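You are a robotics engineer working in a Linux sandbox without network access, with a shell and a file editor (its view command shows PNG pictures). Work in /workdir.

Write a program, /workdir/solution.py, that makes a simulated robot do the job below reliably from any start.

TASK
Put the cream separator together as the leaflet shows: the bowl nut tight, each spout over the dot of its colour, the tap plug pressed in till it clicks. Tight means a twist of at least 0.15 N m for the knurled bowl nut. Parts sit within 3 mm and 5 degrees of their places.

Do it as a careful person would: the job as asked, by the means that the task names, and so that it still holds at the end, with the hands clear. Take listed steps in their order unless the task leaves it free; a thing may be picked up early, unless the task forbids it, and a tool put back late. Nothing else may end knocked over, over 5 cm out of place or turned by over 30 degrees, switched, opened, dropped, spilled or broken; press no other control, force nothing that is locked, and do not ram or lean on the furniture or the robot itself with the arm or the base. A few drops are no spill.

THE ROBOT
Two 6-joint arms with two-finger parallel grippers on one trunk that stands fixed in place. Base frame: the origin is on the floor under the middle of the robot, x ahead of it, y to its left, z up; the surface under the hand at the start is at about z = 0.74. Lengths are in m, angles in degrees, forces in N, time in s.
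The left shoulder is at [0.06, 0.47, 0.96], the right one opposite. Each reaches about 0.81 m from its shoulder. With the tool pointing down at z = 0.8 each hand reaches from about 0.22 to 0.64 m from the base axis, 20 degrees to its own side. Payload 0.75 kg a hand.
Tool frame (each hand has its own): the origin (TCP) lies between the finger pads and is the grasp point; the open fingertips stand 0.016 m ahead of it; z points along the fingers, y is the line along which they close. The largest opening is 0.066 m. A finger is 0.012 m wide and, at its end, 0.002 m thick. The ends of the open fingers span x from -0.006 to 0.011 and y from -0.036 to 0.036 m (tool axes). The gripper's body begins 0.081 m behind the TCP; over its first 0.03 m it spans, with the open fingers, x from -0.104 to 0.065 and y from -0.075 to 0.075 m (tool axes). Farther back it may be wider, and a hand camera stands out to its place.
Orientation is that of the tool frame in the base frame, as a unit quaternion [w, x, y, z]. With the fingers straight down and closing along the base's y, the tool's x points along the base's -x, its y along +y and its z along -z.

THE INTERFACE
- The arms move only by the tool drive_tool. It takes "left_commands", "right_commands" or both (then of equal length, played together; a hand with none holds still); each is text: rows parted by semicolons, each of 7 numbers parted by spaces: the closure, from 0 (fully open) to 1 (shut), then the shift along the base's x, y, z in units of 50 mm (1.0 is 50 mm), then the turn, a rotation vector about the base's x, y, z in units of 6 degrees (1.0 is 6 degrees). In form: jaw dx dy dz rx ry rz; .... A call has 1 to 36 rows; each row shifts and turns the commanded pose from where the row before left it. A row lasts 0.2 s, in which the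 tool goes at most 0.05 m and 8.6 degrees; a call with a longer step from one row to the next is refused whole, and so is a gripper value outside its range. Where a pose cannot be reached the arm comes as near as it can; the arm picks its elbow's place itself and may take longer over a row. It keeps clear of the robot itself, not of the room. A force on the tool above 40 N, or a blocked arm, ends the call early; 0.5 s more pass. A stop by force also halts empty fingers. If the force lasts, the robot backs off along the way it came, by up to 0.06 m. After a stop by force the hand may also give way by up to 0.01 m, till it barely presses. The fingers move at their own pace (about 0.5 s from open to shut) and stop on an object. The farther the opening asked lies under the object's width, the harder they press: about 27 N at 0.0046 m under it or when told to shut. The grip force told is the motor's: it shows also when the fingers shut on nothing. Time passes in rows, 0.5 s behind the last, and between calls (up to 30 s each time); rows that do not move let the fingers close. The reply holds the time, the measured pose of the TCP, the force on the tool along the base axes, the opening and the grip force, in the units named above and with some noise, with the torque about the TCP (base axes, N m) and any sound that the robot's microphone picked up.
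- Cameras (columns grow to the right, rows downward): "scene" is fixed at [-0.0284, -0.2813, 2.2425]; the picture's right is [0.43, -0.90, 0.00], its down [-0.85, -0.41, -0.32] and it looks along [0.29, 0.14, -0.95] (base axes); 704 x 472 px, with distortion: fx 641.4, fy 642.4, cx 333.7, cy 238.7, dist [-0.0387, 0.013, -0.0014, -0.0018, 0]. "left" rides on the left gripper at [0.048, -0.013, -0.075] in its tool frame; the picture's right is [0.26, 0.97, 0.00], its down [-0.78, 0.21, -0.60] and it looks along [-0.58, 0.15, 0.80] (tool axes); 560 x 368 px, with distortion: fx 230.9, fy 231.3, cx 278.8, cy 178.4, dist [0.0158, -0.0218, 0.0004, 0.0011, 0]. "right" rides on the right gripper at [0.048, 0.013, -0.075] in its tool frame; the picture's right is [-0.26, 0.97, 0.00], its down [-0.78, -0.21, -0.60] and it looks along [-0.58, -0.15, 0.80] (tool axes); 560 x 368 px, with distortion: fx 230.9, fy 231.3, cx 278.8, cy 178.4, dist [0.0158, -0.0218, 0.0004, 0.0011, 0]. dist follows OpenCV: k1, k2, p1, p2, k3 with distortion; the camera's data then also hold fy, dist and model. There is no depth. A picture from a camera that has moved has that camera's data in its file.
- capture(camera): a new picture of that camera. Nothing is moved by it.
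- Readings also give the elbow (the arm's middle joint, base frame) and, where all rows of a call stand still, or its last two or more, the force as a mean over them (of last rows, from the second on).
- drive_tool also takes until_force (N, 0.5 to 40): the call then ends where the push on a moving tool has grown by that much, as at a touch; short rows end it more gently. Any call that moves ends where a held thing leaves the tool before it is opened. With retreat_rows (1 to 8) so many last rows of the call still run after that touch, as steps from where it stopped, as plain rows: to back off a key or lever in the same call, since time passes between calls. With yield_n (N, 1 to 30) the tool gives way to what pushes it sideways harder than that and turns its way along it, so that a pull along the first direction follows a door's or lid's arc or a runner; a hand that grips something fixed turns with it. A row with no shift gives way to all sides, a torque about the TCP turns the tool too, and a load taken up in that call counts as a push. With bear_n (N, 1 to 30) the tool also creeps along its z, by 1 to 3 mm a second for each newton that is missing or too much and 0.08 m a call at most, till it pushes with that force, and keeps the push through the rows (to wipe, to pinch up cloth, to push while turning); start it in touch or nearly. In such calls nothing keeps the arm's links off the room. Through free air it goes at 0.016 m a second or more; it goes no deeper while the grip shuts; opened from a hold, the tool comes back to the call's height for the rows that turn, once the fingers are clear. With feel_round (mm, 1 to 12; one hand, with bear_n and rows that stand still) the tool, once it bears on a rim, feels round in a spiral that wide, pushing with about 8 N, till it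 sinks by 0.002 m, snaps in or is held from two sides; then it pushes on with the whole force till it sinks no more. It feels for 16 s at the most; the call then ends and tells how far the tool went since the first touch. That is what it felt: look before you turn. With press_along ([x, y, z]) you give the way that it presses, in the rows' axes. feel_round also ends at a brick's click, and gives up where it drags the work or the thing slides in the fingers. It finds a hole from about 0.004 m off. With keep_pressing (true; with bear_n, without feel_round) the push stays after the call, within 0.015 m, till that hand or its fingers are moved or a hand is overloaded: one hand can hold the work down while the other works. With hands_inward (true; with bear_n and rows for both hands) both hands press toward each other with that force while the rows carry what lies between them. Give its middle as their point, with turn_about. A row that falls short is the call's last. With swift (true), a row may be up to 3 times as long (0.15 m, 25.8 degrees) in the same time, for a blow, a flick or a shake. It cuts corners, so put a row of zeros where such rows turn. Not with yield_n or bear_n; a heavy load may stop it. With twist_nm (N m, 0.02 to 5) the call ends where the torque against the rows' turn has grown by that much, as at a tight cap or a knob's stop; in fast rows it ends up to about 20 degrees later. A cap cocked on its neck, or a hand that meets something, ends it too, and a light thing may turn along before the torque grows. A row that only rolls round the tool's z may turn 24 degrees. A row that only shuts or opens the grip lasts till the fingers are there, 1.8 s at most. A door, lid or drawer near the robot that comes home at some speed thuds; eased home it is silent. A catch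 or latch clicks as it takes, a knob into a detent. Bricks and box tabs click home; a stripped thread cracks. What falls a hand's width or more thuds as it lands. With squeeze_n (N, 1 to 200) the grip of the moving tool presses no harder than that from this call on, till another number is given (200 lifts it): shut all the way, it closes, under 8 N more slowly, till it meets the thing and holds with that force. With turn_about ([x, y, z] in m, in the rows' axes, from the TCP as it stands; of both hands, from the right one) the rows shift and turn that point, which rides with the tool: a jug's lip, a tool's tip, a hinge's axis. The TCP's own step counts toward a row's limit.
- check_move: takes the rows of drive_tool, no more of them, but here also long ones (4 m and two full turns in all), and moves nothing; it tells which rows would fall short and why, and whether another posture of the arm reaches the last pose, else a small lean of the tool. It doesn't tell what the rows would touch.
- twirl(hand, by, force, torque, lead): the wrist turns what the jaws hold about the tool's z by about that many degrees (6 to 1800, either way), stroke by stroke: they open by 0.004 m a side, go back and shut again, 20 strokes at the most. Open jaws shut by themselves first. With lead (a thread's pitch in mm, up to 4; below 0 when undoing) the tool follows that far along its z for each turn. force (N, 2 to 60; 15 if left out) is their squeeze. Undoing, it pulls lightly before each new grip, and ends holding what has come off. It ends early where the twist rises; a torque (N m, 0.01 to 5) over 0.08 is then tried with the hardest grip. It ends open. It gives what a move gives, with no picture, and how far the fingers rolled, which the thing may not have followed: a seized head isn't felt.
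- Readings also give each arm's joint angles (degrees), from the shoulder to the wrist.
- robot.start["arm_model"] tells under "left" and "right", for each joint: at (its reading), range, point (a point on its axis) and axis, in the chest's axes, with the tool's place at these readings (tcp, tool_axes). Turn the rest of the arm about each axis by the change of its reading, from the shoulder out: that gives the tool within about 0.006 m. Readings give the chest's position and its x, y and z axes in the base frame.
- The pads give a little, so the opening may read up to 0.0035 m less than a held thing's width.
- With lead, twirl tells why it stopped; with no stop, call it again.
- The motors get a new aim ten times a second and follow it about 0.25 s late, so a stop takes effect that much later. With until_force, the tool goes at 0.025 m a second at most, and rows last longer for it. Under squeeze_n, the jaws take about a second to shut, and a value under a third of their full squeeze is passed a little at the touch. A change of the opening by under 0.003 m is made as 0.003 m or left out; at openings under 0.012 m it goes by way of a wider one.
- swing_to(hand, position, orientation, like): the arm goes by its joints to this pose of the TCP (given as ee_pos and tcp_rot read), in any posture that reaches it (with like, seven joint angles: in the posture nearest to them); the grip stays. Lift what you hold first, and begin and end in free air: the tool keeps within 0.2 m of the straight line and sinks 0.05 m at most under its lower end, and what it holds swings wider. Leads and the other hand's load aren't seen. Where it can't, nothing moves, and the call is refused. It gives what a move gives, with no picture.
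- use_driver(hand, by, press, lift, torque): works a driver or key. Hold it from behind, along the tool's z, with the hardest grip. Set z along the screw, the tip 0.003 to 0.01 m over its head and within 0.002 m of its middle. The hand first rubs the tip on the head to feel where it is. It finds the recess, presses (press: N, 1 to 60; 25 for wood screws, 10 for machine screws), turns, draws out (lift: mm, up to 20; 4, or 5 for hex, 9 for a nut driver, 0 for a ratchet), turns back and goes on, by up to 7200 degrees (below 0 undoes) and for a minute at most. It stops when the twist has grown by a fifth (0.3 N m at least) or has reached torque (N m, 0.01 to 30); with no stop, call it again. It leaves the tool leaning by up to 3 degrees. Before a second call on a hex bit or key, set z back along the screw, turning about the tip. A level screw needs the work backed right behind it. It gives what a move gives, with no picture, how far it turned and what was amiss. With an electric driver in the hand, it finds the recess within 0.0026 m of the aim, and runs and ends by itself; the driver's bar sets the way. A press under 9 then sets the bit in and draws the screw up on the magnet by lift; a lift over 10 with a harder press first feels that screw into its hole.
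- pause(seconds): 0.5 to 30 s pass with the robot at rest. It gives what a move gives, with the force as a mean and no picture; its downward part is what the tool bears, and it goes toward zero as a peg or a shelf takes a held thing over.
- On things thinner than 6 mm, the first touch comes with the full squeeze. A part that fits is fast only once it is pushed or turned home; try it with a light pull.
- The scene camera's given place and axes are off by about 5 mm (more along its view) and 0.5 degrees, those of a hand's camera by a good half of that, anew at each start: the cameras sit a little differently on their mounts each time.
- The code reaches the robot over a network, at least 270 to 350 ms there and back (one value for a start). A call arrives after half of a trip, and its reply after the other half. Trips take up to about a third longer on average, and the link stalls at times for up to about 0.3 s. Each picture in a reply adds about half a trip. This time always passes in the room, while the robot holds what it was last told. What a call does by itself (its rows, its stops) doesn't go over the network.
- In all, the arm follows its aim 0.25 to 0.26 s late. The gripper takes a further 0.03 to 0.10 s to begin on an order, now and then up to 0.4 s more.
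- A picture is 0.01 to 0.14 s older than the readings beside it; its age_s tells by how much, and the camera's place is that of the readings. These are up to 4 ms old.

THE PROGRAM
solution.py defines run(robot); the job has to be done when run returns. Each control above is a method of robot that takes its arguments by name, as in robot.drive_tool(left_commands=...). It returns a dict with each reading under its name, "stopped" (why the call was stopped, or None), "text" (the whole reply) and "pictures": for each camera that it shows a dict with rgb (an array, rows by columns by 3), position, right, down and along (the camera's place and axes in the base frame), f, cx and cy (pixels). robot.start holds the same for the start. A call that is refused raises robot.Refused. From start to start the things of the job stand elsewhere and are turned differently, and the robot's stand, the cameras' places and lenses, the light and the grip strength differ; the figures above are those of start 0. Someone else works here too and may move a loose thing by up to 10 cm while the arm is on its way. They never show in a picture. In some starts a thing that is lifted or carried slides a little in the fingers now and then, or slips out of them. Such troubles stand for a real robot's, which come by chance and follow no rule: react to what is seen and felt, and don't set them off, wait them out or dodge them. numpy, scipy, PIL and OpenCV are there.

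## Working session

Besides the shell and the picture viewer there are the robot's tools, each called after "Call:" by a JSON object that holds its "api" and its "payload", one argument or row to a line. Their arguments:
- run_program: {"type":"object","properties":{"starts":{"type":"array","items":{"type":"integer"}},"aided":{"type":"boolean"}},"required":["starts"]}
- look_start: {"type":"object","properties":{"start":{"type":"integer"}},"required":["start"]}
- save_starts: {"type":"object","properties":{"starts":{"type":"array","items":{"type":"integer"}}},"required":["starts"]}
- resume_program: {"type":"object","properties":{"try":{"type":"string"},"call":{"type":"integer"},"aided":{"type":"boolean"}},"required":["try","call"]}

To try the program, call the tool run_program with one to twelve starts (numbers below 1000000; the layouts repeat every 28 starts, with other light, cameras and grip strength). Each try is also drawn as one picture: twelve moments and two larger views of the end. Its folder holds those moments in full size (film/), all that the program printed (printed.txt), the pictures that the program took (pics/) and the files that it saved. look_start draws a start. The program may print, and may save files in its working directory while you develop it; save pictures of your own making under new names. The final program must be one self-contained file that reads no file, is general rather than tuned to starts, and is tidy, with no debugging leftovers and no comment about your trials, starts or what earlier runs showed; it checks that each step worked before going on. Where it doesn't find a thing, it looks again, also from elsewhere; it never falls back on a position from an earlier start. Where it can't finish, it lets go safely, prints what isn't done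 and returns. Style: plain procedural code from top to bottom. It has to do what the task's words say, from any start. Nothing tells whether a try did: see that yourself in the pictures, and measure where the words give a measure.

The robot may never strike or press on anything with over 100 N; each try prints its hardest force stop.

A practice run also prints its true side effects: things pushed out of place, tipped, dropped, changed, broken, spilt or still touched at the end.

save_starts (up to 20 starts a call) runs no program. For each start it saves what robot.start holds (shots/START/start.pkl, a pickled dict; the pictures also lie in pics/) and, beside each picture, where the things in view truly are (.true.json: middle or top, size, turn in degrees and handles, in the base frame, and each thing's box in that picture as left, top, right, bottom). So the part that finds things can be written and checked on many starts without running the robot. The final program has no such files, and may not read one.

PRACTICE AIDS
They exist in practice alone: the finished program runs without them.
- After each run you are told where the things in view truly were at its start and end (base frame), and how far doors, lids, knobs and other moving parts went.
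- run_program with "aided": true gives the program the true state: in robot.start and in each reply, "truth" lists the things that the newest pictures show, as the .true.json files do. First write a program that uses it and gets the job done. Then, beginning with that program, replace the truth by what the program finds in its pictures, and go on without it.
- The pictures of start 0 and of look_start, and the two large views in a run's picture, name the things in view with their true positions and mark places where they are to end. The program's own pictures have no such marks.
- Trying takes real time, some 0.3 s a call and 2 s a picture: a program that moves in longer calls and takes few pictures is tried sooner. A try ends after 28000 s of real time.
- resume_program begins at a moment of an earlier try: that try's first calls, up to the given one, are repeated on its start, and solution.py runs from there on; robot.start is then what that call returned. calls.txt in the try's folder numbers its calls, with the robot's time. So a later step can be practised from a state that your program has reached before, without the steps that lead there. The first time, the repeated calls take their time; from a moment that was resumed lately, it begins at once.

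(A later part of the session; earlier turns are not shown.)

```bash
cd /workdir && cat src/d_belief.py src/e_vision.py
```

```text
# ---------------------------------------------------------------- what is known, as one Kalman filter

# An arm's errors: joint offsets, their wander with posture, sag, the camera's mount, the shoulder's place.
OFFSET, WANDER, SAG, MOUNT, ROOT = slice(0, 6), slice(6, 12), slice(12, 16), slice(16, 22), slice(22, 25)
ARM_SPREAD = np.r_[np.array([0.8, 0.8, 0.8, 2.5, 3, 3]) * DEG, np.array([0.08, 0.08, 0.1, 0.15, 0.15, 0.15]) * DEG,
                   np.full(4, 0.4 * DEG), np.full(3, 3 * MM), np.full(3, 0.2 * DEG), np.full(3, 1 * MM)]


def new_slot(spread):
    old = STATE['P']
    STATE['P'] = np.pad(old, (0, len(spread)))
    STATE['P'][len(old):, len(old):] = np.diag(np.square(spread))
    return np.arange(len(old), len(old) + len(spread))


def spread_of(sideways, upward, tilt, yaw=0.0):
    return np.array([sideways * MM, sideways * MM, upward * MM, tilt * DEG, tilt * DEG, yaw * DEG])


def believe(name, T, spread, parent=None, kind=None):
    """Sets a thing's pose afresh, in the room or relative to a hand or to another thing."""
    if name not in THINGS:
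        THINGS[name] = {'kind': kind or name, 'slot': new_slot(spread)}
    slot = THINGS[name]['slot']
    THINGS[name].update(T=T, parent=parent, lost=False)
    STATE['P'][slot] = 0
    STATE['P'][:, slot] = 0
    STATE['P'][np.ix_(slot, slot)] = np.diag(np.square(spread)) if np.ndim(spread) == 1 else spread


def joint_errors(hand, q):
    errors = ARMS[hand]['errors']
    return errors[OFFSET] + errors[WANDER] + np.r_[0, errors[SAG], 0] * gravity_levers(hand, q)


def tool_pose(hand, q=None):
    """Where the tool truly is at these readings."""
    q = ARMS[hand]['q'] if q is None else q
    return shifted(forward(hand, q + joint_errors(hand, q)), ARMS[hand]['errors'][ROOT])


def readings_for(hand, T):
    """The joint readings at which the tool truly has this pose, or None."""
    true = inverse(hand, shifted(T, -ARMS[hand]['errors'][ROOT]))
    return None if true is None else true - joint_errors(hand, true - ARMS[hand]['errors'][OFFSET])


def camera_mount(hand):
    return nudged(ARMS[hand]['mount'], ARMS[hand]['errors'][MOUNT])


def camera_pose(view):
    return tool_pose(view['hand'], view['q']) @ camera_mount(view['hand'])


def pose_of(name, view=None):
    """The pose of a thing or a hand in the room, now or when the picture was taken."""
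    if name is None:
        return frame()
    if name in ARMS:
        return tool_pose(name, view['q'] if view and view['hand'] == name else None)
    return pose_of(THINGS[name]['parent'], view) @ THINGS[name]['T']


def step_twists(R, centre):
    """Twists about the room's origin for shifts along the axes R and turns about them through a centre."""
    return np.block([[R, cross_matrix(centre) @ R], [np.zeros((3, 3)), R]])


def twists(name, view):
    """How each number in the filter moves a thing or a hand."""
    out = np.zeros((6, len(STATE['P'])))
    if name in ARMS:
        q, slot = view['q'] if view['hand'] == name else ARMS[name]['q'], ARMS[name]['slot']
        _, axes, pivots = linkage(name, q + joint_errors(name, q))
        joints = np.hstack([np.cross(pivots, axes), axes]).T
        out[:, slot[OFFSET]] = out[:, slot[WANDER]] = joints
        out[:, slot[SAG]] = (joints * gravity_levers(name, q))[:, 1:5]
        out[:3, slot[ROOT]] = np.eye(3)
    elif name is not None:
        parent = THINGS[name]['parent']
        out = twists(parent, view)
        out[:, THINGS[name]['slot']] = step_twists(pose_of(parent, view)[:3, :3], pose_of(name, view)[:3, 3])
    return out


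def predict(view, name):
    """The pose of a thing or a hand in the camera's frame, and how the filter's numbers nudge it."""
    hand, camera, T = view['hand'], camera_pose(view), pose_of(name, view)
    relative = twists(name, view) - twists(hand, view)
    relative[:, ARMS[hand]['slot'][MOUNT]] -= step_twists(tool_pose(hand, view['q'])[:3, :3], camera[:3, 3])
    return invert(camera) @ T, np.linalg.solve(step_twists(camera[:3, :3], T[:3, 3]), relative)


def correct(step):
    for arm in ARMS.values():
        arm['errors'] = arm['errors'] + step[arm['slot']]
    for thing in THINGS.values():
        thing['T'] = nudged(thing['T'], step[thing['slot']])


def absorb(view, name, fit):
    """Updates the filter with a pose fitted in a picture."""
    P, H, total = STATE['P'], fit['information'], np.zeros(len(STATE['P']))
    for _ in range(3):
        T, A = predict(view, name)
        gain = P @ A.T @ np.linalg.inv(np.eye(6) + H @ A @ P @ A.T)
        step = gain @ (fit['pull'] + H @ (difference(fit['T'], T) + A @ total)) - total
        correct(step)
        total += step
        if np.abs(step).max() < 0.003:
            break
    P = P - gain @ H @ A @ P
    STATE['P'] = (P + P.T) / 2


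def let_wander(hand, q):
    """The part of an arm's error that goes with its posture is forgotten as the arm moves."""
    arm = ARMS[hand]
    kept = np.exp(-np.linalg.norm(q - arm['seen_at']) / (50 * DEG) - 0.03)
    slot = arm['slot'][WANDER]
    arm['errors'][WANDER] *= kept
    STATE['P'][slot] *= kept
    STATE['P'][:, slot] *= kept
    STATE['P'][slot, slot] += (1 - kept ** 2) * ARM_SPREAD[WANDER] ** 2
    arm['seen_at'] = q


# ---------------------------------------------------------------- seeing

BINS = 8


def given_camera(picture):
    u, _, v = np.linalg.svd(np.array([picture['right'], picture['down'], picture['along']], float).T)
    return frame(picture['position'], u @ v)


def project(view, points):
    """Pixels of points that are given in the camera's frame."""
    xy = points[..., :2] / np.maximum(points[..., 2:], 0.003)
    x, y = xy[..., 0], xy[..., 1]
    k1, k2, p1, p2 = view['dist'][:4]
    r2 = np.minimum(x * x + y * y, 2.5)
    radial = 1 + k1 * r2 + k2 * r2 * r2
    bent = np.stack([x * radial + 2 * p1 * x * y + p2 * (r2 + 2 * x * x), y * radial + p1 * (r2 + 2 * y * y) + 2 * p2 * x * y], -1)
    return bent * view['focal'] + view['centre']


def edge_pixels(view, T, points, tangents):
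    at = project(view, carry(T, points))
    along = project(view, carry(T, points + 1e-4 * tangents)) - at
    along /= np.linalg.norm(along, axis=1, keepdims=True) + 1e-12
    return at, np.c_[-along[:, 1], along[:, 0]]


def pixel_values(image, at):
    """Values at whole pixels, zero outside the picture."""
    columns, rows = np.rint(at).astype(int).T
    inside = (columns >= 0) & (rows >= 0) & (columns < image.shape[1]) & (rows < image.shape[0])
    return (image[rows * inside, columns * inside].T * inside).T


def clear_of_fingers(view):
    clear = np.zeros(view['size'], np.uint8)
    clear[5:-5, 5:-5] = 1
    tool = invert(camera_mount(view['hand']))
    for side in (1, -1):
        for hull in FINGER_HULLS:
            corners = project(view, carry(tool, (hull + [0, view['width'] / 2, 0]) * [1, side, 1]))
            cv2.fillConvexPoly(clear, cv2.convexHull(np.rint(corners).astype(np.int32)), 0)
    return cv2.erode(clear, np.ones((7, 7)))


def make_view(hand, picture):
    image = cv2.GaussianBlur(16 * np.sqrt(picture['rgb'].astype(np.float32) + 8), (0, 0), 0.7)
    view = dict(ARMS[hand]['lens'], rgb=picture['rgb'], image=image, width=ARMS[hand]['width'])
    q = inverse(hand, given_camera(picture) @ invert(ARMS[hand]['mount']))
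    view['q'] = ARMS[hand]['q'] if q is None else q
    let_wander(hand, view['q'])
    view['clear'] = clear_of_fingers(view)
    return view


def photograph(hand):
    reply = STATE['robot'].capture(camera=hand)
    picture = reply['pictures'][hand]
    record_picture(hand, picture, reply.get('truth'))  #dbg
    return make_view(hand, picture)


def edge_maps(view):
    """For each direction of an edge's normal, how much more edge lies at a pixel than round about."""
    if 'maps' not in view:
        gx, gy = (cv2.Sobel(view['image'], cv2.CV_32F, *order, scale=1 / 8) for order in ((1, 0), (0, 1)))
        cosine, sine = (gx * gx - gy * gy).mean(2), 2 * (gx * gy).mean(2)
        size = np.hypot(cosine, sine) + 1e-6
        strength = size / (size + 9) * view['clear']
        view['maps'] = []
        for angle in np.arange(BINS, dtype=np.float32) * 2 * np.pi / BINS:
            response = strength * np.maximum((cosine * np.cos(angle) + sine * np.sin(angle)) / size, 0) ** 2
            view['maps'].append(cv2.GaussianBlur(response, (0, 0), 0.8) - 0.8 * cv2.GaussianBlur(response, (0, 0), 4))
    return view['maps']


def hidden(points, eye, outline):
    """Which points have a solid of revolution between them and the eye, all in that solid's frame."""
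    rays = eye - points
    length = np.linalg.norm(rays, axis=1, keepdims=True)
    (x, y, z), (u, v, w) = points.T[..., None], (rays / length).T[..., None]
    (r0, z0), (r1, z1) = outline[:-1].T, outline[1:].T
    flat = np.abs(z1 - z0) < 1e-6
    slope = (r1 - r0) / np.where(flat, 1, z1 - z0)
    radius = r0 + slope * (z - z0)
    a, b, c = u * u + v * v - (slope * w) ** 2, x * u + y * v - radius * slope * w, x * x + y * y - radius ** 2
    with np.errstate(all='ignore'):
        t = (z0 - z) / w
        reach = np.hypot(x + t * u, y + t * v)
        hit = flat & (t > 1e-4) & (t < length) & ((reach - r0) * (reach - r1) <= 0)
        root = np.sqrt(b * b - a * c)
        for t in ((-b - root) / a, (-b + root) / a):
            part = (z + t * w - z0) / (z1 - z0)
            hit |= ~flat & (t > 1e-4) & (t < length) & (part >= 0) & (part <= 1)
    return hit.any(1)


def body_edges(outline, eye, spacing):
    """Points on a solid's corner circles and flanks, their tangents and the way out of the solid."""
    sides = np.diff(outline, axis=0)
    outward = sides[:, ::-1] * [1, -1] / np.linalg.norm(sides, axis=1, keepdims=True)
    corner_way = np.r_[outward[:1], outward] + np.r_[outward, outward[-1:]]
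    rows = []
    for corner, way in zip(outline, corner_way):
        count = max(10, int(2 * np.pi * corner[0] / spacing)) if corner[0] > 0 else 0
        rows.append(np.c_[np.arange(count) * 2 * np.pi / max(count, 1), np.tile(np.r_[corner, way, 1, 0, 0], (count, 1))])
    for corner, side, way in zip(outline, sides, outward):
        if abs(side[1]) > 3 * MM:
            cosine = (corner[0] + side[0] / side[1] * (eye[2] - corner[1])) / np.hypot(eye[0], eye[1])
            count = max(1, int(np.hypot(*side) / spacing)) if abs(cosine) < 0.97 else 0
            for sign in (1, -1):
                angle = np.arctan2(eye[1], eye[0]) + sign * np.arccos(np.clip(cosine, -1, 1))
                along = corner + side * ((np.arange(count) + 0.5) / max(count, 1))[:, None]
                rows.append(np.c_[np.full(count, angle), along, np.tile(np.r_[way, 0, side / np.hypot(*side)], (count, 1))])
    angle, r, z, out_r, out_z, round_, along_r, along_z = np.concatenate(rows).T
    c, s = np.cos(angle), np.sin(angle)
    return np.c_[r * c, r * s, z], np.c_[along_r * c - round_ * s, along_r * s + round_ * c, along_z], np.c_[out_r * c, out_r * s, out_z]


def blocked(kind, T, points):
    """Which points, in the camera's frame, lie behind a thing of this kind at the pose T."""
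    out = np.zeros(len(points), bool)
    for solid in SHAPES[kind]:
        back = invert(T @ solid['place'])
        out |= hidden(carry(back, points), back[:3, 3], solid['outline'])
    return out


def visible_edges(view, kind, T, pitch=4.0, solids=None):
    """Edge points and tangents, in its own frame, that a thing at the pose T turns to the camera."""
    found = []
    for solid in SHAPES[kind][:solids]:
        if solid['edges']:
            eye = invert(T @ solid['place'])[:3, 3]
            spacing = pitch * np.linalg.norm(eye - solid['outline'][:, 1].mean() * UP) / view['focal'][0]
            points, tangents, outward = body_edges(solid['outline'], eye, spacing)
            R = solid['place'][:3, :3]
            found.append(np.c_[carry(solid['place'], points), tangents @ R.T, outward @ R.T])
    points, tangents, outward = np.hsplit(np.concatenate(found), 3)
    seen = ~blocked(kind, T, carry(T, points + 0.2 * MM * outward))
    return points[seen], tangents[seen]


def uncovered(view, name, points):
    """Which points, in the camera's frame, are in the picture and hidden by no finger and no other thing."""
    free = (pixel_values(view['clear'], project(view, points)) > 0) & (points[:, 2] > 0.02)
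    room = invert(camera_pose(view))
    for other, thing in THINGS.items():
        if other != name and not thing['lost'] and free.any():
            T = room @ pose_of(other, view)
            rays = points[free]
            nearest = rays * np.clip(rays @ T[:3, 3] / (rays * rays).sum(1), 0, 1)[:, None]
            if np.linalg.norm(nearest - T[:3, 3], axis=1).min() < REACH[thing['kind']]:
                free[free] = ~blocked(thing['kind'], T, rays * (1 - 1.5 * MM / np.linalg.norm(rays, axis=1, keepdims=True)))
    return free


REACH = {kind: max(np.linalg.norm(solid['place'][:3, 3]) + np.hypot(*solid['outline'].T).max() for solid in solids)
         for kind, solids in SHAPES.items()}


def sum_over_shifts(images, at, reach):
    """For each shift of the points by up to reach pixels, the sum of each one's image at its place."""
    total = np.zeros((2 * reach + 1, 2 * reach + 1), np.float32)
    for image, (column, row) in zip(images, np.rint(at).astype(int) - reach):
        patch = image[max(row, 0):max(row + 2 * reach + 1, 0), max(column, 0):max(column + 2 * reach + 1, 0)]
        total[max(-row, 0):max(-row, 0) + patch.shape[0], max(-column, 0):max(-column, 0) + patch.shape[1]] += patch
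    return total


def match_scores(view, at, normals, reach):
    maps = edge_maps(view)
    bins = np.rint(np.arctan2(normals[:, 1], normals[:, 0]) / np.pi * BINS).astype(int) % BINS
    seen = sum_over_shifts([view['clear']] * len(at), at, reach)
    return sum_over_shifts([maps[k] for k in bins], at, reach) / np.maximum(seen, 0.7 * len(at))


def nearest_edges(view, at, normals, reach):
    """How far along each normal the likeliest edge lies, and its strength (zero where there is none)."""
    steps = np.arange(-reach - 1, reach + 1.01, 0.5)
    lanes = []
    for aside in (-1.2, 0, 1.2):
        grid = ((at + aside * normals[:, ::-1] * [1, -1])[:, None] + steps[:, None] * normals[:, None]).astype(np.float32)
        lanes.append(cv2.remap(view['image'], grid[..., 0], grid[..., 1], cv2.INTER_CUBIC, borderMode=cv2.BORDER_REPLICATE))
    section = sum(lanes) / 3
    slope = np.linalg.norm(section[:, 2:] - section[:, :-2], axis=2) / np.sqrt(3)
    inner = slope[:, 1:-1]
    merit = (inner >= slope[:, :-2]) * (inner > slope[:, 2:]) * (inner > 2) * np.sqrt(inner) * np.exp(-(steps[2:-2] / reach) ** 2)
    rows, best = np.arange(len(at)), merit.argmax(1)
    before, peak, after = slope[rows, best], slope[rows, best + 1], slope[rows, best + 2]
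    offset = steps[best + 2] + 0.25 * (before - after) / np.minimum(before - 2 * peak + after, -1e-6)
    return offset, peak * (merit.max(1) > 0)


def pixel_rates(view, T, points, normals):
    """How a nudge of the pose T moves each point along its normal in the picture."""
    P = carry(T, points)
    scaled = normals * view['focal'] / P[:, 2:]
    rate = np.c_[scaled, -(scaled * P[:, :2]).sum(1) / P[:, 2]]
    return np.c_[rate, np.cross(P - T[:3, 3], rate)]


def pull_to_edges(view, fit, points, targets, normals, weights, tolerance):
    """Moves the fitted pose so that the points meet their targets, as far as its prior lets it."""
    weights = weights * 25 / (25 + weights.sum()) / 0.3 ** 2
    for _ in range(3):
        misses = ((targets - project(view, carry(fit['T'], points))) * normals).sum(1)
        J = pixel_rates(view, fit['T'], points, normals)
        weighted = J.T * weights / (1 + (misses / tolerance) ** 2)
        H, away = weighted @ J, difference(fit['T'], fit['prior'])
        balance = np.linalg.solve(np.eye(6) + H @ fit['C'], weighted @ misses + H @ away)
        fit.update(T=nudged(fit['T'], fit['C'] @ balance - away), information=H, pull=balance, surprise=balance @ fit['C'] @ balance)


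def coarse_match(view, fit, points, tangents, limit):
    """Slides and scales the edges over the picture as far as the pose is in doubt."""
    at, normals = edge_pixels(view, fit['T'], points, tangents)
    middle, centre = at.mean(0), points.mean(0)
    radial = (at - middle) / np.maximum(np.linalg.norm(at - middle, axis=1, keepdims=True), 1e-6)
    slide = pixel_rates(view, fit['T'], np.array([centre, centre]), np.eye(2))
    slide = slide @ fit['C'] @ slide.T + np.eye(2)
    size = np.linalg.norm(at - middle, axis=1).mean()
    grow = pixel_rates(view, fit['T'], points, radial).mean(0) - pixel_rates(view, fit['T'], centre[None], radial.mean(0)[None])[0]
    steps = min(int(2.5 * np.sqrt(grow @ fit['C'] @ grow) / 1.5), 4)
    reach = int(min(3.5 * np.sqrt(slide.diagonal().max()), limit))
    shifts = np.stack(np.meshgrid(*[np.arange(-reach, reach + 1)] * 2), -1)
    unlikely = 0.004 * ((shifts @ np.linalg.inv(slide)) * shifts).sum(2)
    best = None
    for step in range(-steps, steps + 1):
        scaled = middle + (at - middle) * (1 + 1.5 * step / size)
        scores = match_scores(view, scaled, normals, reach) - unlikely
        if best is None or scores.max() > best[0]:
            best = scores.max(), scaled + shifts.reshape(-1, 2)[scores.argmax()]
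    pull_to_edges(view, fit, np.r_[points, points], np.r_[best[1], best[1]], np.repeat(np.eye(2), len(at), 0), np.full(2 * len(at), 0.01), 1e3)


def fit_pose(view, name, edges=None, limit=60):
    """Fits a thing to the picture near where it is believed to be; None if too little of it shows."""
    T, A = predict(view, name)
    fit = {'T': T, 'prior': T, 'C': A @ STATE['P'] @ A.T}
    for reach in (None, 3, 2, 1.5):
        if edges is not None:
            points, tangents = edges
        elif reach in (None, 3):
            points, tangents = visible_edges(view, THINGS[name]['kind'], fit['T'])
            free = uncovered(view, name, carry(fit['T'], points))
            points, tangents, fit['shown'] = points[free], tangents[free], free.mean() if len(free) else 0
        if len(points) < 12:
            return None
        if reach is None:
            coarse_match(view, fit, points, tangents, limit)
            continue
        at, normals = edge_pixels(view, fit['T'], points, tangents)
        offsets, strength = nearest_edges(view, at, normals, reach)
        pull_to_edges(view, fit, points, at + offsets[:, None] * normals, normals, np.minimum(strength / 8, 1), 0.15 * reach + 0.2)
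    at, normals = edge_pixels(view, fit['T'], points, tangents)
    offsets, strength = nearest_edges(view, at, normals, 1.5)
    fit['quality'] = np.mean(np.minimum(strength / 5, 1) * np.exp(-(offsets / 0.9) ** 2))
    fit['count'] = len(points)
    fit['drawn'] = at, np.minimum(strength / 5, 1) * np.exp(-(offsets / 0.9) ** 2)  #dbg
    return fit


def finger_edges(width):
    points, tangents = [], []
    for side in (1, -1):
        corners = (FINGER_EDGE + [0, width / 2, 0]) * [1, side, 1]
        for a, b, parts in zip(corners, corners[1:], (np.linspace(0.2, 0.95, 24), np.linspace(0.25, 0.75, 8), np.linspace(0.05, 0.8, 24))):
            points += [a + part * (b - a) for part in parts]
            tangents += [(b - a) / np.linalg.norm(b - a)] * len(parts)
    return np.array(points), np.array(tangents)


def calibrate_mount(view):
    """Finds how the camera sits on the hand from the outline of the open fingers."""
    view['clear'] = np.ones_like(view['clear'])
    fit = fit_pose(view, view['hand'], finger_edges(view['width']))
    view.pop('maps', None)
    if fit['quality'] > 0.7:
        absorb(view, view['hand'], dict(fit, information=4 * fit['information']))
    view['clear'] = clear_of_fingers(view)
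    record('mount', view['hand'], fit['quality'])  #dbg
    return fit['quality'] > 0.7


def start_up(robot):
    STATE.update(robot=robot, P=np.zeros((0, 0)), rack=[])
    THINGS.clear()
    for hand in SIDE:
        ARMS[hand] = {'jaw': 0.0, 'way': np.zeros(6), 'errors': np.zeros(len(ARM_SPREAD)), 'slot': new_slot(ARM_SPREAD)}
    take_readings(robot.start)
    for hand, arm in ARMS.items():
        arm['aim'] = arm['q'] + lead(hand, arm['q'], arm['way'])
        arm['seen_at'] = arm['q']
        picture = robot.start['pictures'][hand]
        arm['mount'] = invert(forward(hand, arm['q'])) @ given_camera(picture)
        arm['lens'] = {'hand': hand, 'size': picture['rgb'].shape[:2], 'dist': picture['dist'],
                       'focal': np.array([picture['f'], picture['fy']]), 'centre': np.array([picture['cx'], picture['cy']])}


def surface_points(kind, T):
    """Points on the side of a thing that faces the camera, in the camera's frame."""
    solid = SHAPES[kind][0]
    outline, eye = solid['outline'], invert(T)[:3, 3]
    angles = np.arange(12) * np.pi / 6
    points = []
    for corner, side in zip(outline, np.diff(outline, axis=0)):
        length = np.hypot(*side)
        count = max(1, round(length / (0.3 * outline[:, 0].max())))
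        for r, z in corner + side * ((np.arange(count) + 0.5) / count)[:, None]:
            outward = np.c_[np.cos(angles) * side[1], np.sin(angles) * side[1], np.full(12, -side[0])] / length
            ring = np.c_[r * np.cos(angles), r * np.sin(angles), np.full(12, z)] + 0.2 * MM * outward
            facing = ((eye - ring) * outward).sum(1) / np.linalg.norm(eye - ring, axis=1)
            points.append(ring[facing * length * r > 0.02 * outline[:, 0].max() ** 2])
    points = carry(T, np.concatenate(points))
    return points[~blocked(kind, T, points)]
```

```bash
cd /workdir && cat src/f_find.py src/g_room.py
```

```text
# ---------------------------------------------------------------- finding things

RACK_LEVEL = {'ring': 18 * MM, 'disc': 19 * MM, 'top disc': 19 * MM}
TINT = {'stand': 'red', 'ring': 'red', 'blue spout': 'blue', 'yellow spout': 'yellow', 'top disc': 'yellow', 'nut': 'yellow',
        'disc': 'metal', 'base': 'metal', 'hood': 'metal', 'chamber': 'metal', 'tank': 'metal', 'float': 'white',
        'plug': 'white', 'holder': 'wood'}
DISCS = ['disc %d' % number for number in range(1, 7)]


def table_grid(pitch, height=0.0):
    x, y = np.meshgrid(np.arange(0.17, 0.78, pitch), np.arange(-0.76, 0.76, pitch), indexing='ij')
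    return np.stack([x, y, np.full_like(x, TABLE + height)], -1)


def to_pixels(view, points):
    return project(view, carry(invert(camera_pose(view)), points))


def hues(rgb):
    rgb = rgb.astype(np.float32) + 8
    return np.stack([np.log(rgb[..., 1] / rgb[..., 0]), np.log(rgb[..., 2] / rgb[..., 0]), np.log(rgb.max(-1))], -1)


def learn_table_colour(views):
    """Colours are judged against the table's, which undoes each camera's cast and the light's."""
    for hand, arm in ARMS.items():
        samples = []
        for view in views:
            if view['hand'] == hand:
                at = to_pixels(view, table_grid(0.01)[6:-14, 15:-15].reshape(-1, 3))
                samples.append(pixel_values(view['rgb'], at[pixel_values(view['clear'], at) > 0]))
        arm['table colour'] = np.median(hues(np.concatenate(samples)), 0)


def tint_map(view, tint):
    if tint not in view:
        green, blue, bright = np.moveaxis(hues(cv2.GaussianBlur(view['rgb'], (0, 0), 0.7)) - ARMS[view['hand']]['table colour'], -1, 0)
        view[tint] = (view['clear'] * {
            'red': (green < -0.45) & (bright > -1.2),
            'blue': (green > 0.4) & (blue > 1.2),
            'yellow': (green > -0.3) & (blue < -0.25) & (bright > -0.5),
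            'metal': (green > 0.05) & (blue > 0.2) & (blue < 1.0) & (bright > -0.9),
            'white': (green > 0.12) & (blue > 0.35) & (blue < 1.1) & (bright > -0.15),
            'wood': (np.abs(green) < 0.25) & (blue > -0.35) & (blue < 0.35),
            'black': bright < -0.6}[tint]).astype(np.float32)
    return view[tint]


def tint_share(view, name, T):
    kind = THINGS[name]['kind']
    points = surface_points(kind, T)
    points = points[uncovered(view, name, points)]
    return pixel_values(tint_map(view, TINT[kind]), project(view, points)).mean() if len(points) else 0.0


def track(view, name, least=0.45):
    """Fits a thing in a picture and takes the fit into the filter if it is a good one."""
    fit = fit_pose(view, name)
    good = fit is not None and fit['shown'] > 0.25 and fit['quality'] > least and fit['surprise'] < 30
    record('fit', name, fit and {k: v for k, v in fit.items()}, good)  #dbg
    if good:
        absorb(view, name, fit)
    return fit if good else None


def track_neighbours(view, limit=0.35, skip=()):
    """Sharpens the arm's calibration on the things round about that are known well."""
    camera = camera_pose(view)[:3, 3]
    distances = {name: np.linalg.norm(pose_of(name, view)[:3, 3] - camera) for name, thing in THINGS.items()
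                 if not thing['lost'] and thing['parent'] is None and name not in skip}
    for name in sorted(distances, key=distances.get):
        if distances[name] < limit:
            track(view, name, 0.55)


def upright_candidates(view, kind, level):
    """Places on the table where a thing of this kind may stand, with their scores, best first."""
    room, tint = invert(camera_pose(view)), tint_map(view, TINT[kind])
    outline = SHAPES[kind][0]['outline']
    middle = outline[:, 1].max() / 2
    tiles = table_grid(0.05, level).reshape(-1, 3)
    near = cv2.blur(tint, (41, 41))
    inside = carry(room, tiles + middle * UP)
    tiles = tiles[(pixel_values(near, project(view, inside)) > 0.01) & (np.linalg.norm(inside, axis=1) < 0.5) & (inside[:, 2] > 0.05)]
    offsets = np.stack(np.meshgrid(*[np.arange(-25, 26, 1.0) * MM] * 2, [0]), -1).reshape(-1, 3)
    found = []
    for tile in tiles:
        T = room @ frame(tile)
        points, tangents = visible_edges(view, kind, T, max(3.0, outline[:, 0].max() / (7 * MM)), 1)
        at, normals = edge_pixels(view, T, points, tangents)
        skin = project(view, surface_points(kind, T))
        centres = project(view, carry(T, offsets + middle * UP))
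        shifts = np.rint(centres - centres[len(centres) // 2]).astype(int)
        reach = min(np.abs(shifts).max(), 50)
        share = sum_over_shifts([tint] * len(skin), skin, reach) / len(skin)
        if share.max() > 0.25:
            scores = cv2.dilate(match_scores(view, at, normals, reach), np.ones((2, 2))) * np.minimum(share / 0.4, 1)
            scores = pixel_values(scores, shifts + reach)
            found.append((scores.max(), frame(tile + offsets[scores.argmax()])))
    return sorted(found, key=lambda candidate: -candidate[0])


def lying_plug(centre, yaw):
    """The plug's pose as it lies on its collar and head, with the head toward the yaw."""
    R = about_z(yaw) @ about_y(86 * DEG)
    return frame(np.r_[centre[:2], TABLE + 9.5 * MM] - 41 * MM * R[:, 2], R)


def plug_candidates(view):
    """Places and turns at which a white stick with a black end lies on the table."""
    grid = table_grid(2 * MM, 9 * MM)
    inside = carry(invert(camera_pose(view)), grid)
    at = np.where(np.linalg.norm(inside, axis=-1, keepdims=True) < 0.5, project(view, inside), -9).astype(np.float32)
    white, black = (cv2.remap(tint_map(view, tint), at[..., 0], at[..., 1], cv2.INTER_LINEAR) for tint in ('white', 'black'))
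    x, y = np.mgrid[-24:25, -24:25] * 2.0
    found = []
    for yaw in np.arange(0, 360, 10) * DEG:
        along, across = x * np.cos(yaw) + y * np.sin(yaw), np.abs(y * np.cos(yaw) - x * np.sin(yaw))
        length = (along > -39) & (along < 20)
        shaft, beside, head = length & (across < 3), length & (across > 9) & (across < 14), (np.abs(along - 33) < 6) & (across < 8)
        scores = cv2.filter2D(white, -1, shaft / shaft.sum() - beside / beside.sum() - head / head.sum())
        scores *= 0.5 + 0.5 * cv2.filter2D(black, -1, head / head.sum())
        found.append((0.4 * scores.max(), lying_plug(grid.reshape(-1, 3)[scores.argmax()], yaw)))
    return sorted(found, key=lambda candidate: -candidate[0])


def pipe_yaw(views, name, T):
    """The way a spout's pipe points, from where its colour shows round the cup, and how surely."""
    yaws = np.arange(0, 360, 2) * DEG
    axis = carry(SHAPES[name][1]['place'], np.outer(np.arange(62, 114, 4) * MM, UP))
    points = np.concatenate([carry(T @ frame(R=about_z(yaw)), axis) for yaw in yaws])
    coloured, seen = np.zeros(len(yaws)), np.zeros(len(yaws))
    for view in views:
        room = invert(camera_pose(view))
        inside = carry(room, points)
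        cup = invert(room @ T)
        free = uncovered(view, name, inside) & ~hidden(carry(cup, inside), cup[:3, 3], SHAPES[name][0]['outline'] * [1.06, 1.06])
        coloured += (pixel_values(tint_map(view, TINT[name]), project(view, inside)) * free).reshape(len(yaws), -1).sum(1)
        seen += free.reshape(len(yaws), -1).sum(1)
    shares = coloured / (seen + 4)
    shares = sum(np.roll(shares, k) for k in (-1, 0, 1)) / 3
    return yaws[shares.argmax()], shares.max()


def footprint(name):
    """Where a thing's middle is, and how far round that nothing else can stand."""
    kind = THINGS[name]['kind']
    if kind == 'plug':
        return carry(pose_of(name), 41 * MM * UP), 8 * MM
    return pose_of(name)[:3, 3], SHAPES[kind][0]['outline'][:, 0].max()


def crowded(name):
    centre, radius = footprint(name)
    others = [footprint(other) for other, thing in THINGS.items() if other != name and not thing['lost'] and thing['parent'] is None]
    return any(np.linalg.norm((centre - middle)[:2]) < 0.8 * (radius + size) for middle, size in others)


def loose_spread(kind, sideways):
    if kind == 'plug':
        return spread_of(sideways, 0.7, 1.5, 8)
    return spread_of(sideways, 0.5 if kind in RACK_LEVEL else 0.2, 0.3, {'stand': 2, 'blue spout': 3, 'yellow spout': 3}.get(kind, 0))


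def find(views, name, level=None):
    """Searches the pictures for a thing that is not known yet or no longer where it was."""
    kind = 'disc' if name in DISCS else name
    level = RACK_LEVEL.get(kind, 0.0) if level is None else level
    candidates = []
    for view in views:
        if (kind, level) not in view:
            view[kind, level] = plug_candidates(view) if kind == 'plug' else upright_candidates(view, kind, level)
        candidates += [(score, T, view) for score, T in view[kind, level] if score > 0.07]
    tried = []
    for score, T, view in sorted(candidates, key=lambda candidate: -candidate[0]):
        believe(name, T, loose_spread(kind, 30), kind=kind)
        if crowded(name):
            continue
        if kind.endswith('spout'):
            T = T @ frame(R=about_z(pipe_yaw([view], name, T)[0]))
            believe(name, T, loose_spread(kind, 30), kind=kind)
        let_wander(view['hand'], view['q'])
        fit = fit_pose(view, name, limit=5)
        merit = 0 if fit is None else fit['quality'] * min(fit['shown'] / 0.7, 1) * min(tint_share(view, name, fit['T']) / 0.35, 1)
        tried.append((merit, T, view, fit))
        if len(tried) == 6:
            break
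    merit, T, view, fit = max(tried, key=lambda trial: trial[0], default=(0, frame(), None, None))
    record('find', name, [(round(t[0], 2), t[1][:2, 3].round(3)) for t in tried])  #dbg
    believe(name, T, loose_spread(kind, 30), kind=kind)
    if merit < 0.5:
        THINGS[name]['lost'] = True
        return False
    absorb(view, name, fit)
    for other in views:
        if other is not view and np.linalg.norm(camera_pose(other)[:3, 3] - T[:3, 3]) < 0.48:
            let_wander(other['hand'], other['q'])
            track(other, name, 0.5)
    return True


# ---------------------------------------------------------------- keeping clear

FIELD = 60

# Balls that fill a finger (x, distance from the pad, z, radius) and the rest of the hand (x, y, z, radius), in mm.
FINGER_BALLS = np.array([[1, 1, 14, 1.5], [7, 1.5, 15, 1.5], [-3, 3, 3, 3.5], [8, 4, 3, 4.5], [-9, 7, -12, 6.5], [9, 9, -12, 8.5],
                         [-15, 10, -27, 9], [13, 14, -27, 12], [-21, 15, -43, 14], [17, 18, -43, 16], [-10, 18, -60, 19], [10, 18, -60, 19]]) * MM
HAND_BALLS = np.array([[x, y, -79, 21] for x in (-10, 10) for y in range(-60, 61, 24)] + [[36, 0, -84, 16], [54, -13, -79, 16], [54, 13, -79, 16],
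                      [-78, 0, -114, 38], [-42, 0, -118, 26], [0, 0, -115, 38], [0, 0, -155, 38], [0, 0, -200, 45]]) * MM


def box(place, x, y, z):
    """A box by its ranges in mm along the axes of a place."""
    ranges = np.array([x, y, z]) * MM
    return invert(place @ frame(ranges.mean(1))), (ranges[:, 1] - ranges[:, 0]) / 2


def furniture():
    """The robot's deck, the stand's fittings, the rack's pegs, the leaflet and the walls."""
    deck = [box(frame(), (-300, 190), (-620, 620), (0, 835))]
    if 'stand' not in THINGS or THINGS['stand']['lost']:
        return deck
    stand = pose_of('stand')
    return deck + STATE['rack'] + [
        box(stand, (-72, 175), (-77, 77), (0, 7)),
        box(stand, (75, 165), (-25, 25), (0, 130)),
        box(stand, (90, 150), (-100, -25), (25, 115)),
        box(stand @ frame([0.21, 0, 0], about_y(12 * DEG)), (0, 100), (100, 580), (0, 330)),
        box(stand, (290, 430), (-560, -400), (0, 190)),
        box(stand, (440, 600), (-900, 900), (0, 900))]


def distance_field(outline):
    """Distances from a solid of revolution on a 1 mm grid of radius and height."""
    corners = np.rint(np.r_[[[-0.002, outline[0, 1]]], outline, [[-0.002, outline[-1, 1]]]] / MM + [0, FIELD]).astype(np.int32)
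    outside = np.ones(corners.max(0)[::-1] + FIELD, np.uint8)
    cv2.fillPoly(outside, [corners], 0)
    return (cv2.distanceTransform(outside, cv2.DIST_L2, 5) - cv2.distanceTransform(1 - outside, cv2.DIST_L2, 5)) * MM


FIELDS = {kind: [distance_field(solid['outline']) for solid in solids] for kind, solids in SHAPES.items()}


def gaps(poses, balls, skip=()):
    """For each pose of a set of balls, the least room between them and anything round about."""
    poses = np.asarray(poses)
    points = balls[:, :3] @ poses[:, :3, :3].transpose(0, 2, 1) + poses[:, None, :3, 3]
    low, high = points.min((0, 1)), points.max((0, 1))
    room = points[..., 2] - TABLE
    for back, half in furniture():
        beyond = np.abs(carry(back, points)) - half
        room = np.minimum(room, np.linalg.norm(np.maximum(beyond, 0), axis=-1) + np.minimum(beyond.max(-1), 0))
    for name, thing in THINGS.items():
        T = pose_of(name)
        far = np.linalg.norm(T[:3, 3] - np.clip(T[:3, 3], low, high)) > REACH[thing['kind']] + FIELD * MM
        if name in skip or thing['lost'] or thing['parent'] in ARMS or far:
            continue
        for solid, field in zip(SHAPES[thing['kind']], FIELDS[thing['kind']]):
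            x, y, z = np.moveaxis(carry(invert(T @ solid['place']), points) / MM, -1, 0)
            rows = np.clip(z + FIELD + 0.5, 0, field.shape[0] - 1).astype(int)
            columns = np.minimum(np.hypot(x, y) + 0.5, field.shape[1] - 1).astype(int)
            distance = field[rows, columns]
            room = np.minimum(room, np.where(distance < (FIELD - 3) * MM, distance, 1))
    return (room - balls[:, 3]).min(1)


def apart(poses, balls, other_poses, other_balls):
    """The least room between two sets of balls, for each pair of their poses."""
    mine = np.array([carry(T, balls[:, :3]) for T in poses])
    room = [np.linalg.norm(mine[:, :, None] - carry(T, other_balls[:, :3]), axis=-1) - balls[:, 3:] - other_balls[:, 3] for T in other_poses]
    return np.min(room, axis=(2, 3)).T


def other_hand(hand):
    return 'left' if hand == 'right' else 'right'


def hand_balls(width):
    fingers = FINGER_BALLS + [0, width / 2, 0, 0]
    return np.r_[fingers, fingers * [1, -1, 1, 1], HAND_BALLS]


def thing_balls(kind, T):
    angles = np.arange(12) * np.pi / 6
    rings = [carry(T @ solid['place'], np.c_[r * np.cos(angles), r * np.sin(angles), np.full(12, z)])
             for solid in SHAPES[kind] for r, z in np.r_[solid['outline'], solid['outline'][:1] * [1, 0]]]
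    return np.pad(np.concatenate(rings), ((0, 0), (0, 1)))


def held_by(hand):
    return next((name for name, thing in THINGS.items() if thing['parent'] == hand), None)


def moving_balls(hand):
    """The hand with what it holds."""
    name, balls = held_by(hand), hand_balls(max(ARMS[hand]['width'], OPENING * (1 - ARMS[hand]['jaw'])))
    return balls if name is None else np.r_[balls, thing_balls(THINGS[name]['kind'], THINGS[name]['T'])]


def note_rack():
    """The board, pegs and bars that the discs and the ring lie on stay obstacles when those are gone."""
    names = [name for name in DISCS + ['top disc', 'ring'] if not THINGS[name]['lost']]
    places = np.array([pose_of(name)[:3, 3] * [1, 1, 0] + TABLE * UP for name in names])
    steps = (places[:, None] - places)[..., :2].reshape(-1, 2) @ [1, 1j]
    yaw = np.angle((steps[np.abs(np.abs(steps) - 0.09) < 0.015] ** 4).sum()) / 4
    STATE['rack'] = []
    for name, place in zip(names, places):
        place = frame(place, about_z(yaw))
        uprights = [((-20, -14), (-38, 38), (0, 18)), ((14, 20), (-38, 38), (0, 18))] if name == 'ring' else [((-8, 8), (-8, 8), (0, 46))]
        STATE['rack'] += [box(place, *ranges) for ranges in uprights + [((-46, 46), (-46, 46), (0, 8))]]


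# ---------------------------------------------------------------- going places

def within_limits(q):
    return q is not None and (q > JOINT_LOW).all() and (q < JOINT_HIGH).all()


def eased(count):
    """Parts of a way for so many rows, with a soft start and a softer end."""
    speeds = np.minimum(np.minimum(np.arange(1, count + 1) / 2, np.arange(count, 0, -1) / 3), 1)
    return np.cumsum(speeds) / speeds.sum()


def line(hand, T, pace=0.012, start=None):
    """Joint readings along the straight way to a pose, as far as it can be reached."""
    start = tool_pose(hand) if start is None else start
    step = difference(T, start)
    length = max(np.linalg.norm(step[:3]), 0.2 * np.linalg.norm(step[3:]))
    path = []
    for part in eased(int(length / pace) + (3 if length > pace else 1)):
        q = readings_for(hand, nudged(start, part * step))
        if q is None or q[2] < JOINT_LOW[2] - 6 * DEG or np.abs(q - (path or [ARMS[hand]['q']])[-1]).max() > 40 * DEG:
            break
        path.append(q)
    return path


def glide(hand, T, pace=0.012, **options):
    return follow(hand, line(hand, T, pace), **options)


def settle(hand, T, sideways=0.7 * MM, upward=1.5 * MM, point=(0, 0, 0)):
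    """Corrects the hand till a point of it is that near its place, and returns what is still amiss."""
    for attempt in range(5):
        amiss = carry(T, point) - carry(tool_pose(hand), point)
        if attempt == 4 or np.linalg.norm(amiss[:2]) < sideways and abs(amiss[2]) < upward:
            return amiss
        glide(hand, T)


def travel(hand, T):
    """Goes to a pose by the joints, in an arch as high as the things on the way call for."""
    start, end, balls, other = ARMS[hand]['q'], readings_for(hand, T), moving_balls(hand), other_hand(hand)
    t = np.linspace(0, 1, 41)[:, None]
    best = None
    for lift in np.array([0, 5, 10, 16, 24, 34, 46, 60]) * DEG:
        path = start + (end - start) * t * t * (3 - 2 * t) - 3 * t * (1 - t) * [0, lift, 0, 0, 0, 0]
        poses = np.array([tool_pose(hand, q) for q in path])
        gone = np.r_[0, np.cumsum(np.linalg.norm(np.diff(poses[:, :3, 3], axis=0), axis=1))]
        room = np.minimum(gaps(poses, balls), apart(poses, balls, [tool_pose(other)], moving_balls(other))[:, 0])
        wanted = np.minimum(np.minimum(room[0] + 0.25 * gone, room[-1] + 0.25 * (gone[-1] - gone)) - 4 * MM, 25 * MM)
        if best is None or (wanted - room).max() < best[0] and path[:, 1].min() > JOINT_LOW[1]:
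            best = (wanted - room).max(), path, gone, lift
        if best[0] <= 0:
            break
    short, path, gone, lift = best
    record('travel', hand, short, lift)  #dbg
    effort = np.r_[0, np.cumsum(np.maximum(np.diff(gone) / 0.03, np.abs(np.diff(path, axis=0)).max(1) / (5 * DEG)))] + 1e-6 * t[:, 0]
    parts = eased(int(effort[-1]) + 3) * effort[-1]
    return follow(hand, list(np.array([np.interp(parts, effort, joint) for joint in path.T]).T))


def set_jaw(hand, width, **options):
    arm = ARMS[hand]
    arm['jaw'] = float(np.clip(1 - width / OPENING, 0, 1))
    return send(hand, [arm['aim']] * 2, **options)


def relax(hand):
    """Takes the motors' aims back to where the joints are, so that the hand no longer presses."""
    arm = ARMS[hand]
    arm['way'] = np.zeros(6)
    return send(hand, [arm['q'] + lead(hand, arm['q'], arm['way'])] * 2)


def park(hand):
    home = frame([0.36, 0.45 * SIDE[hand], 1.03], leaning(0, 10 * DEG))
    if np.linalg.norm(tool_pose(hand)[:3, 3] - home[:3, 3]) > 0.08:
        travel(hand, home)
```

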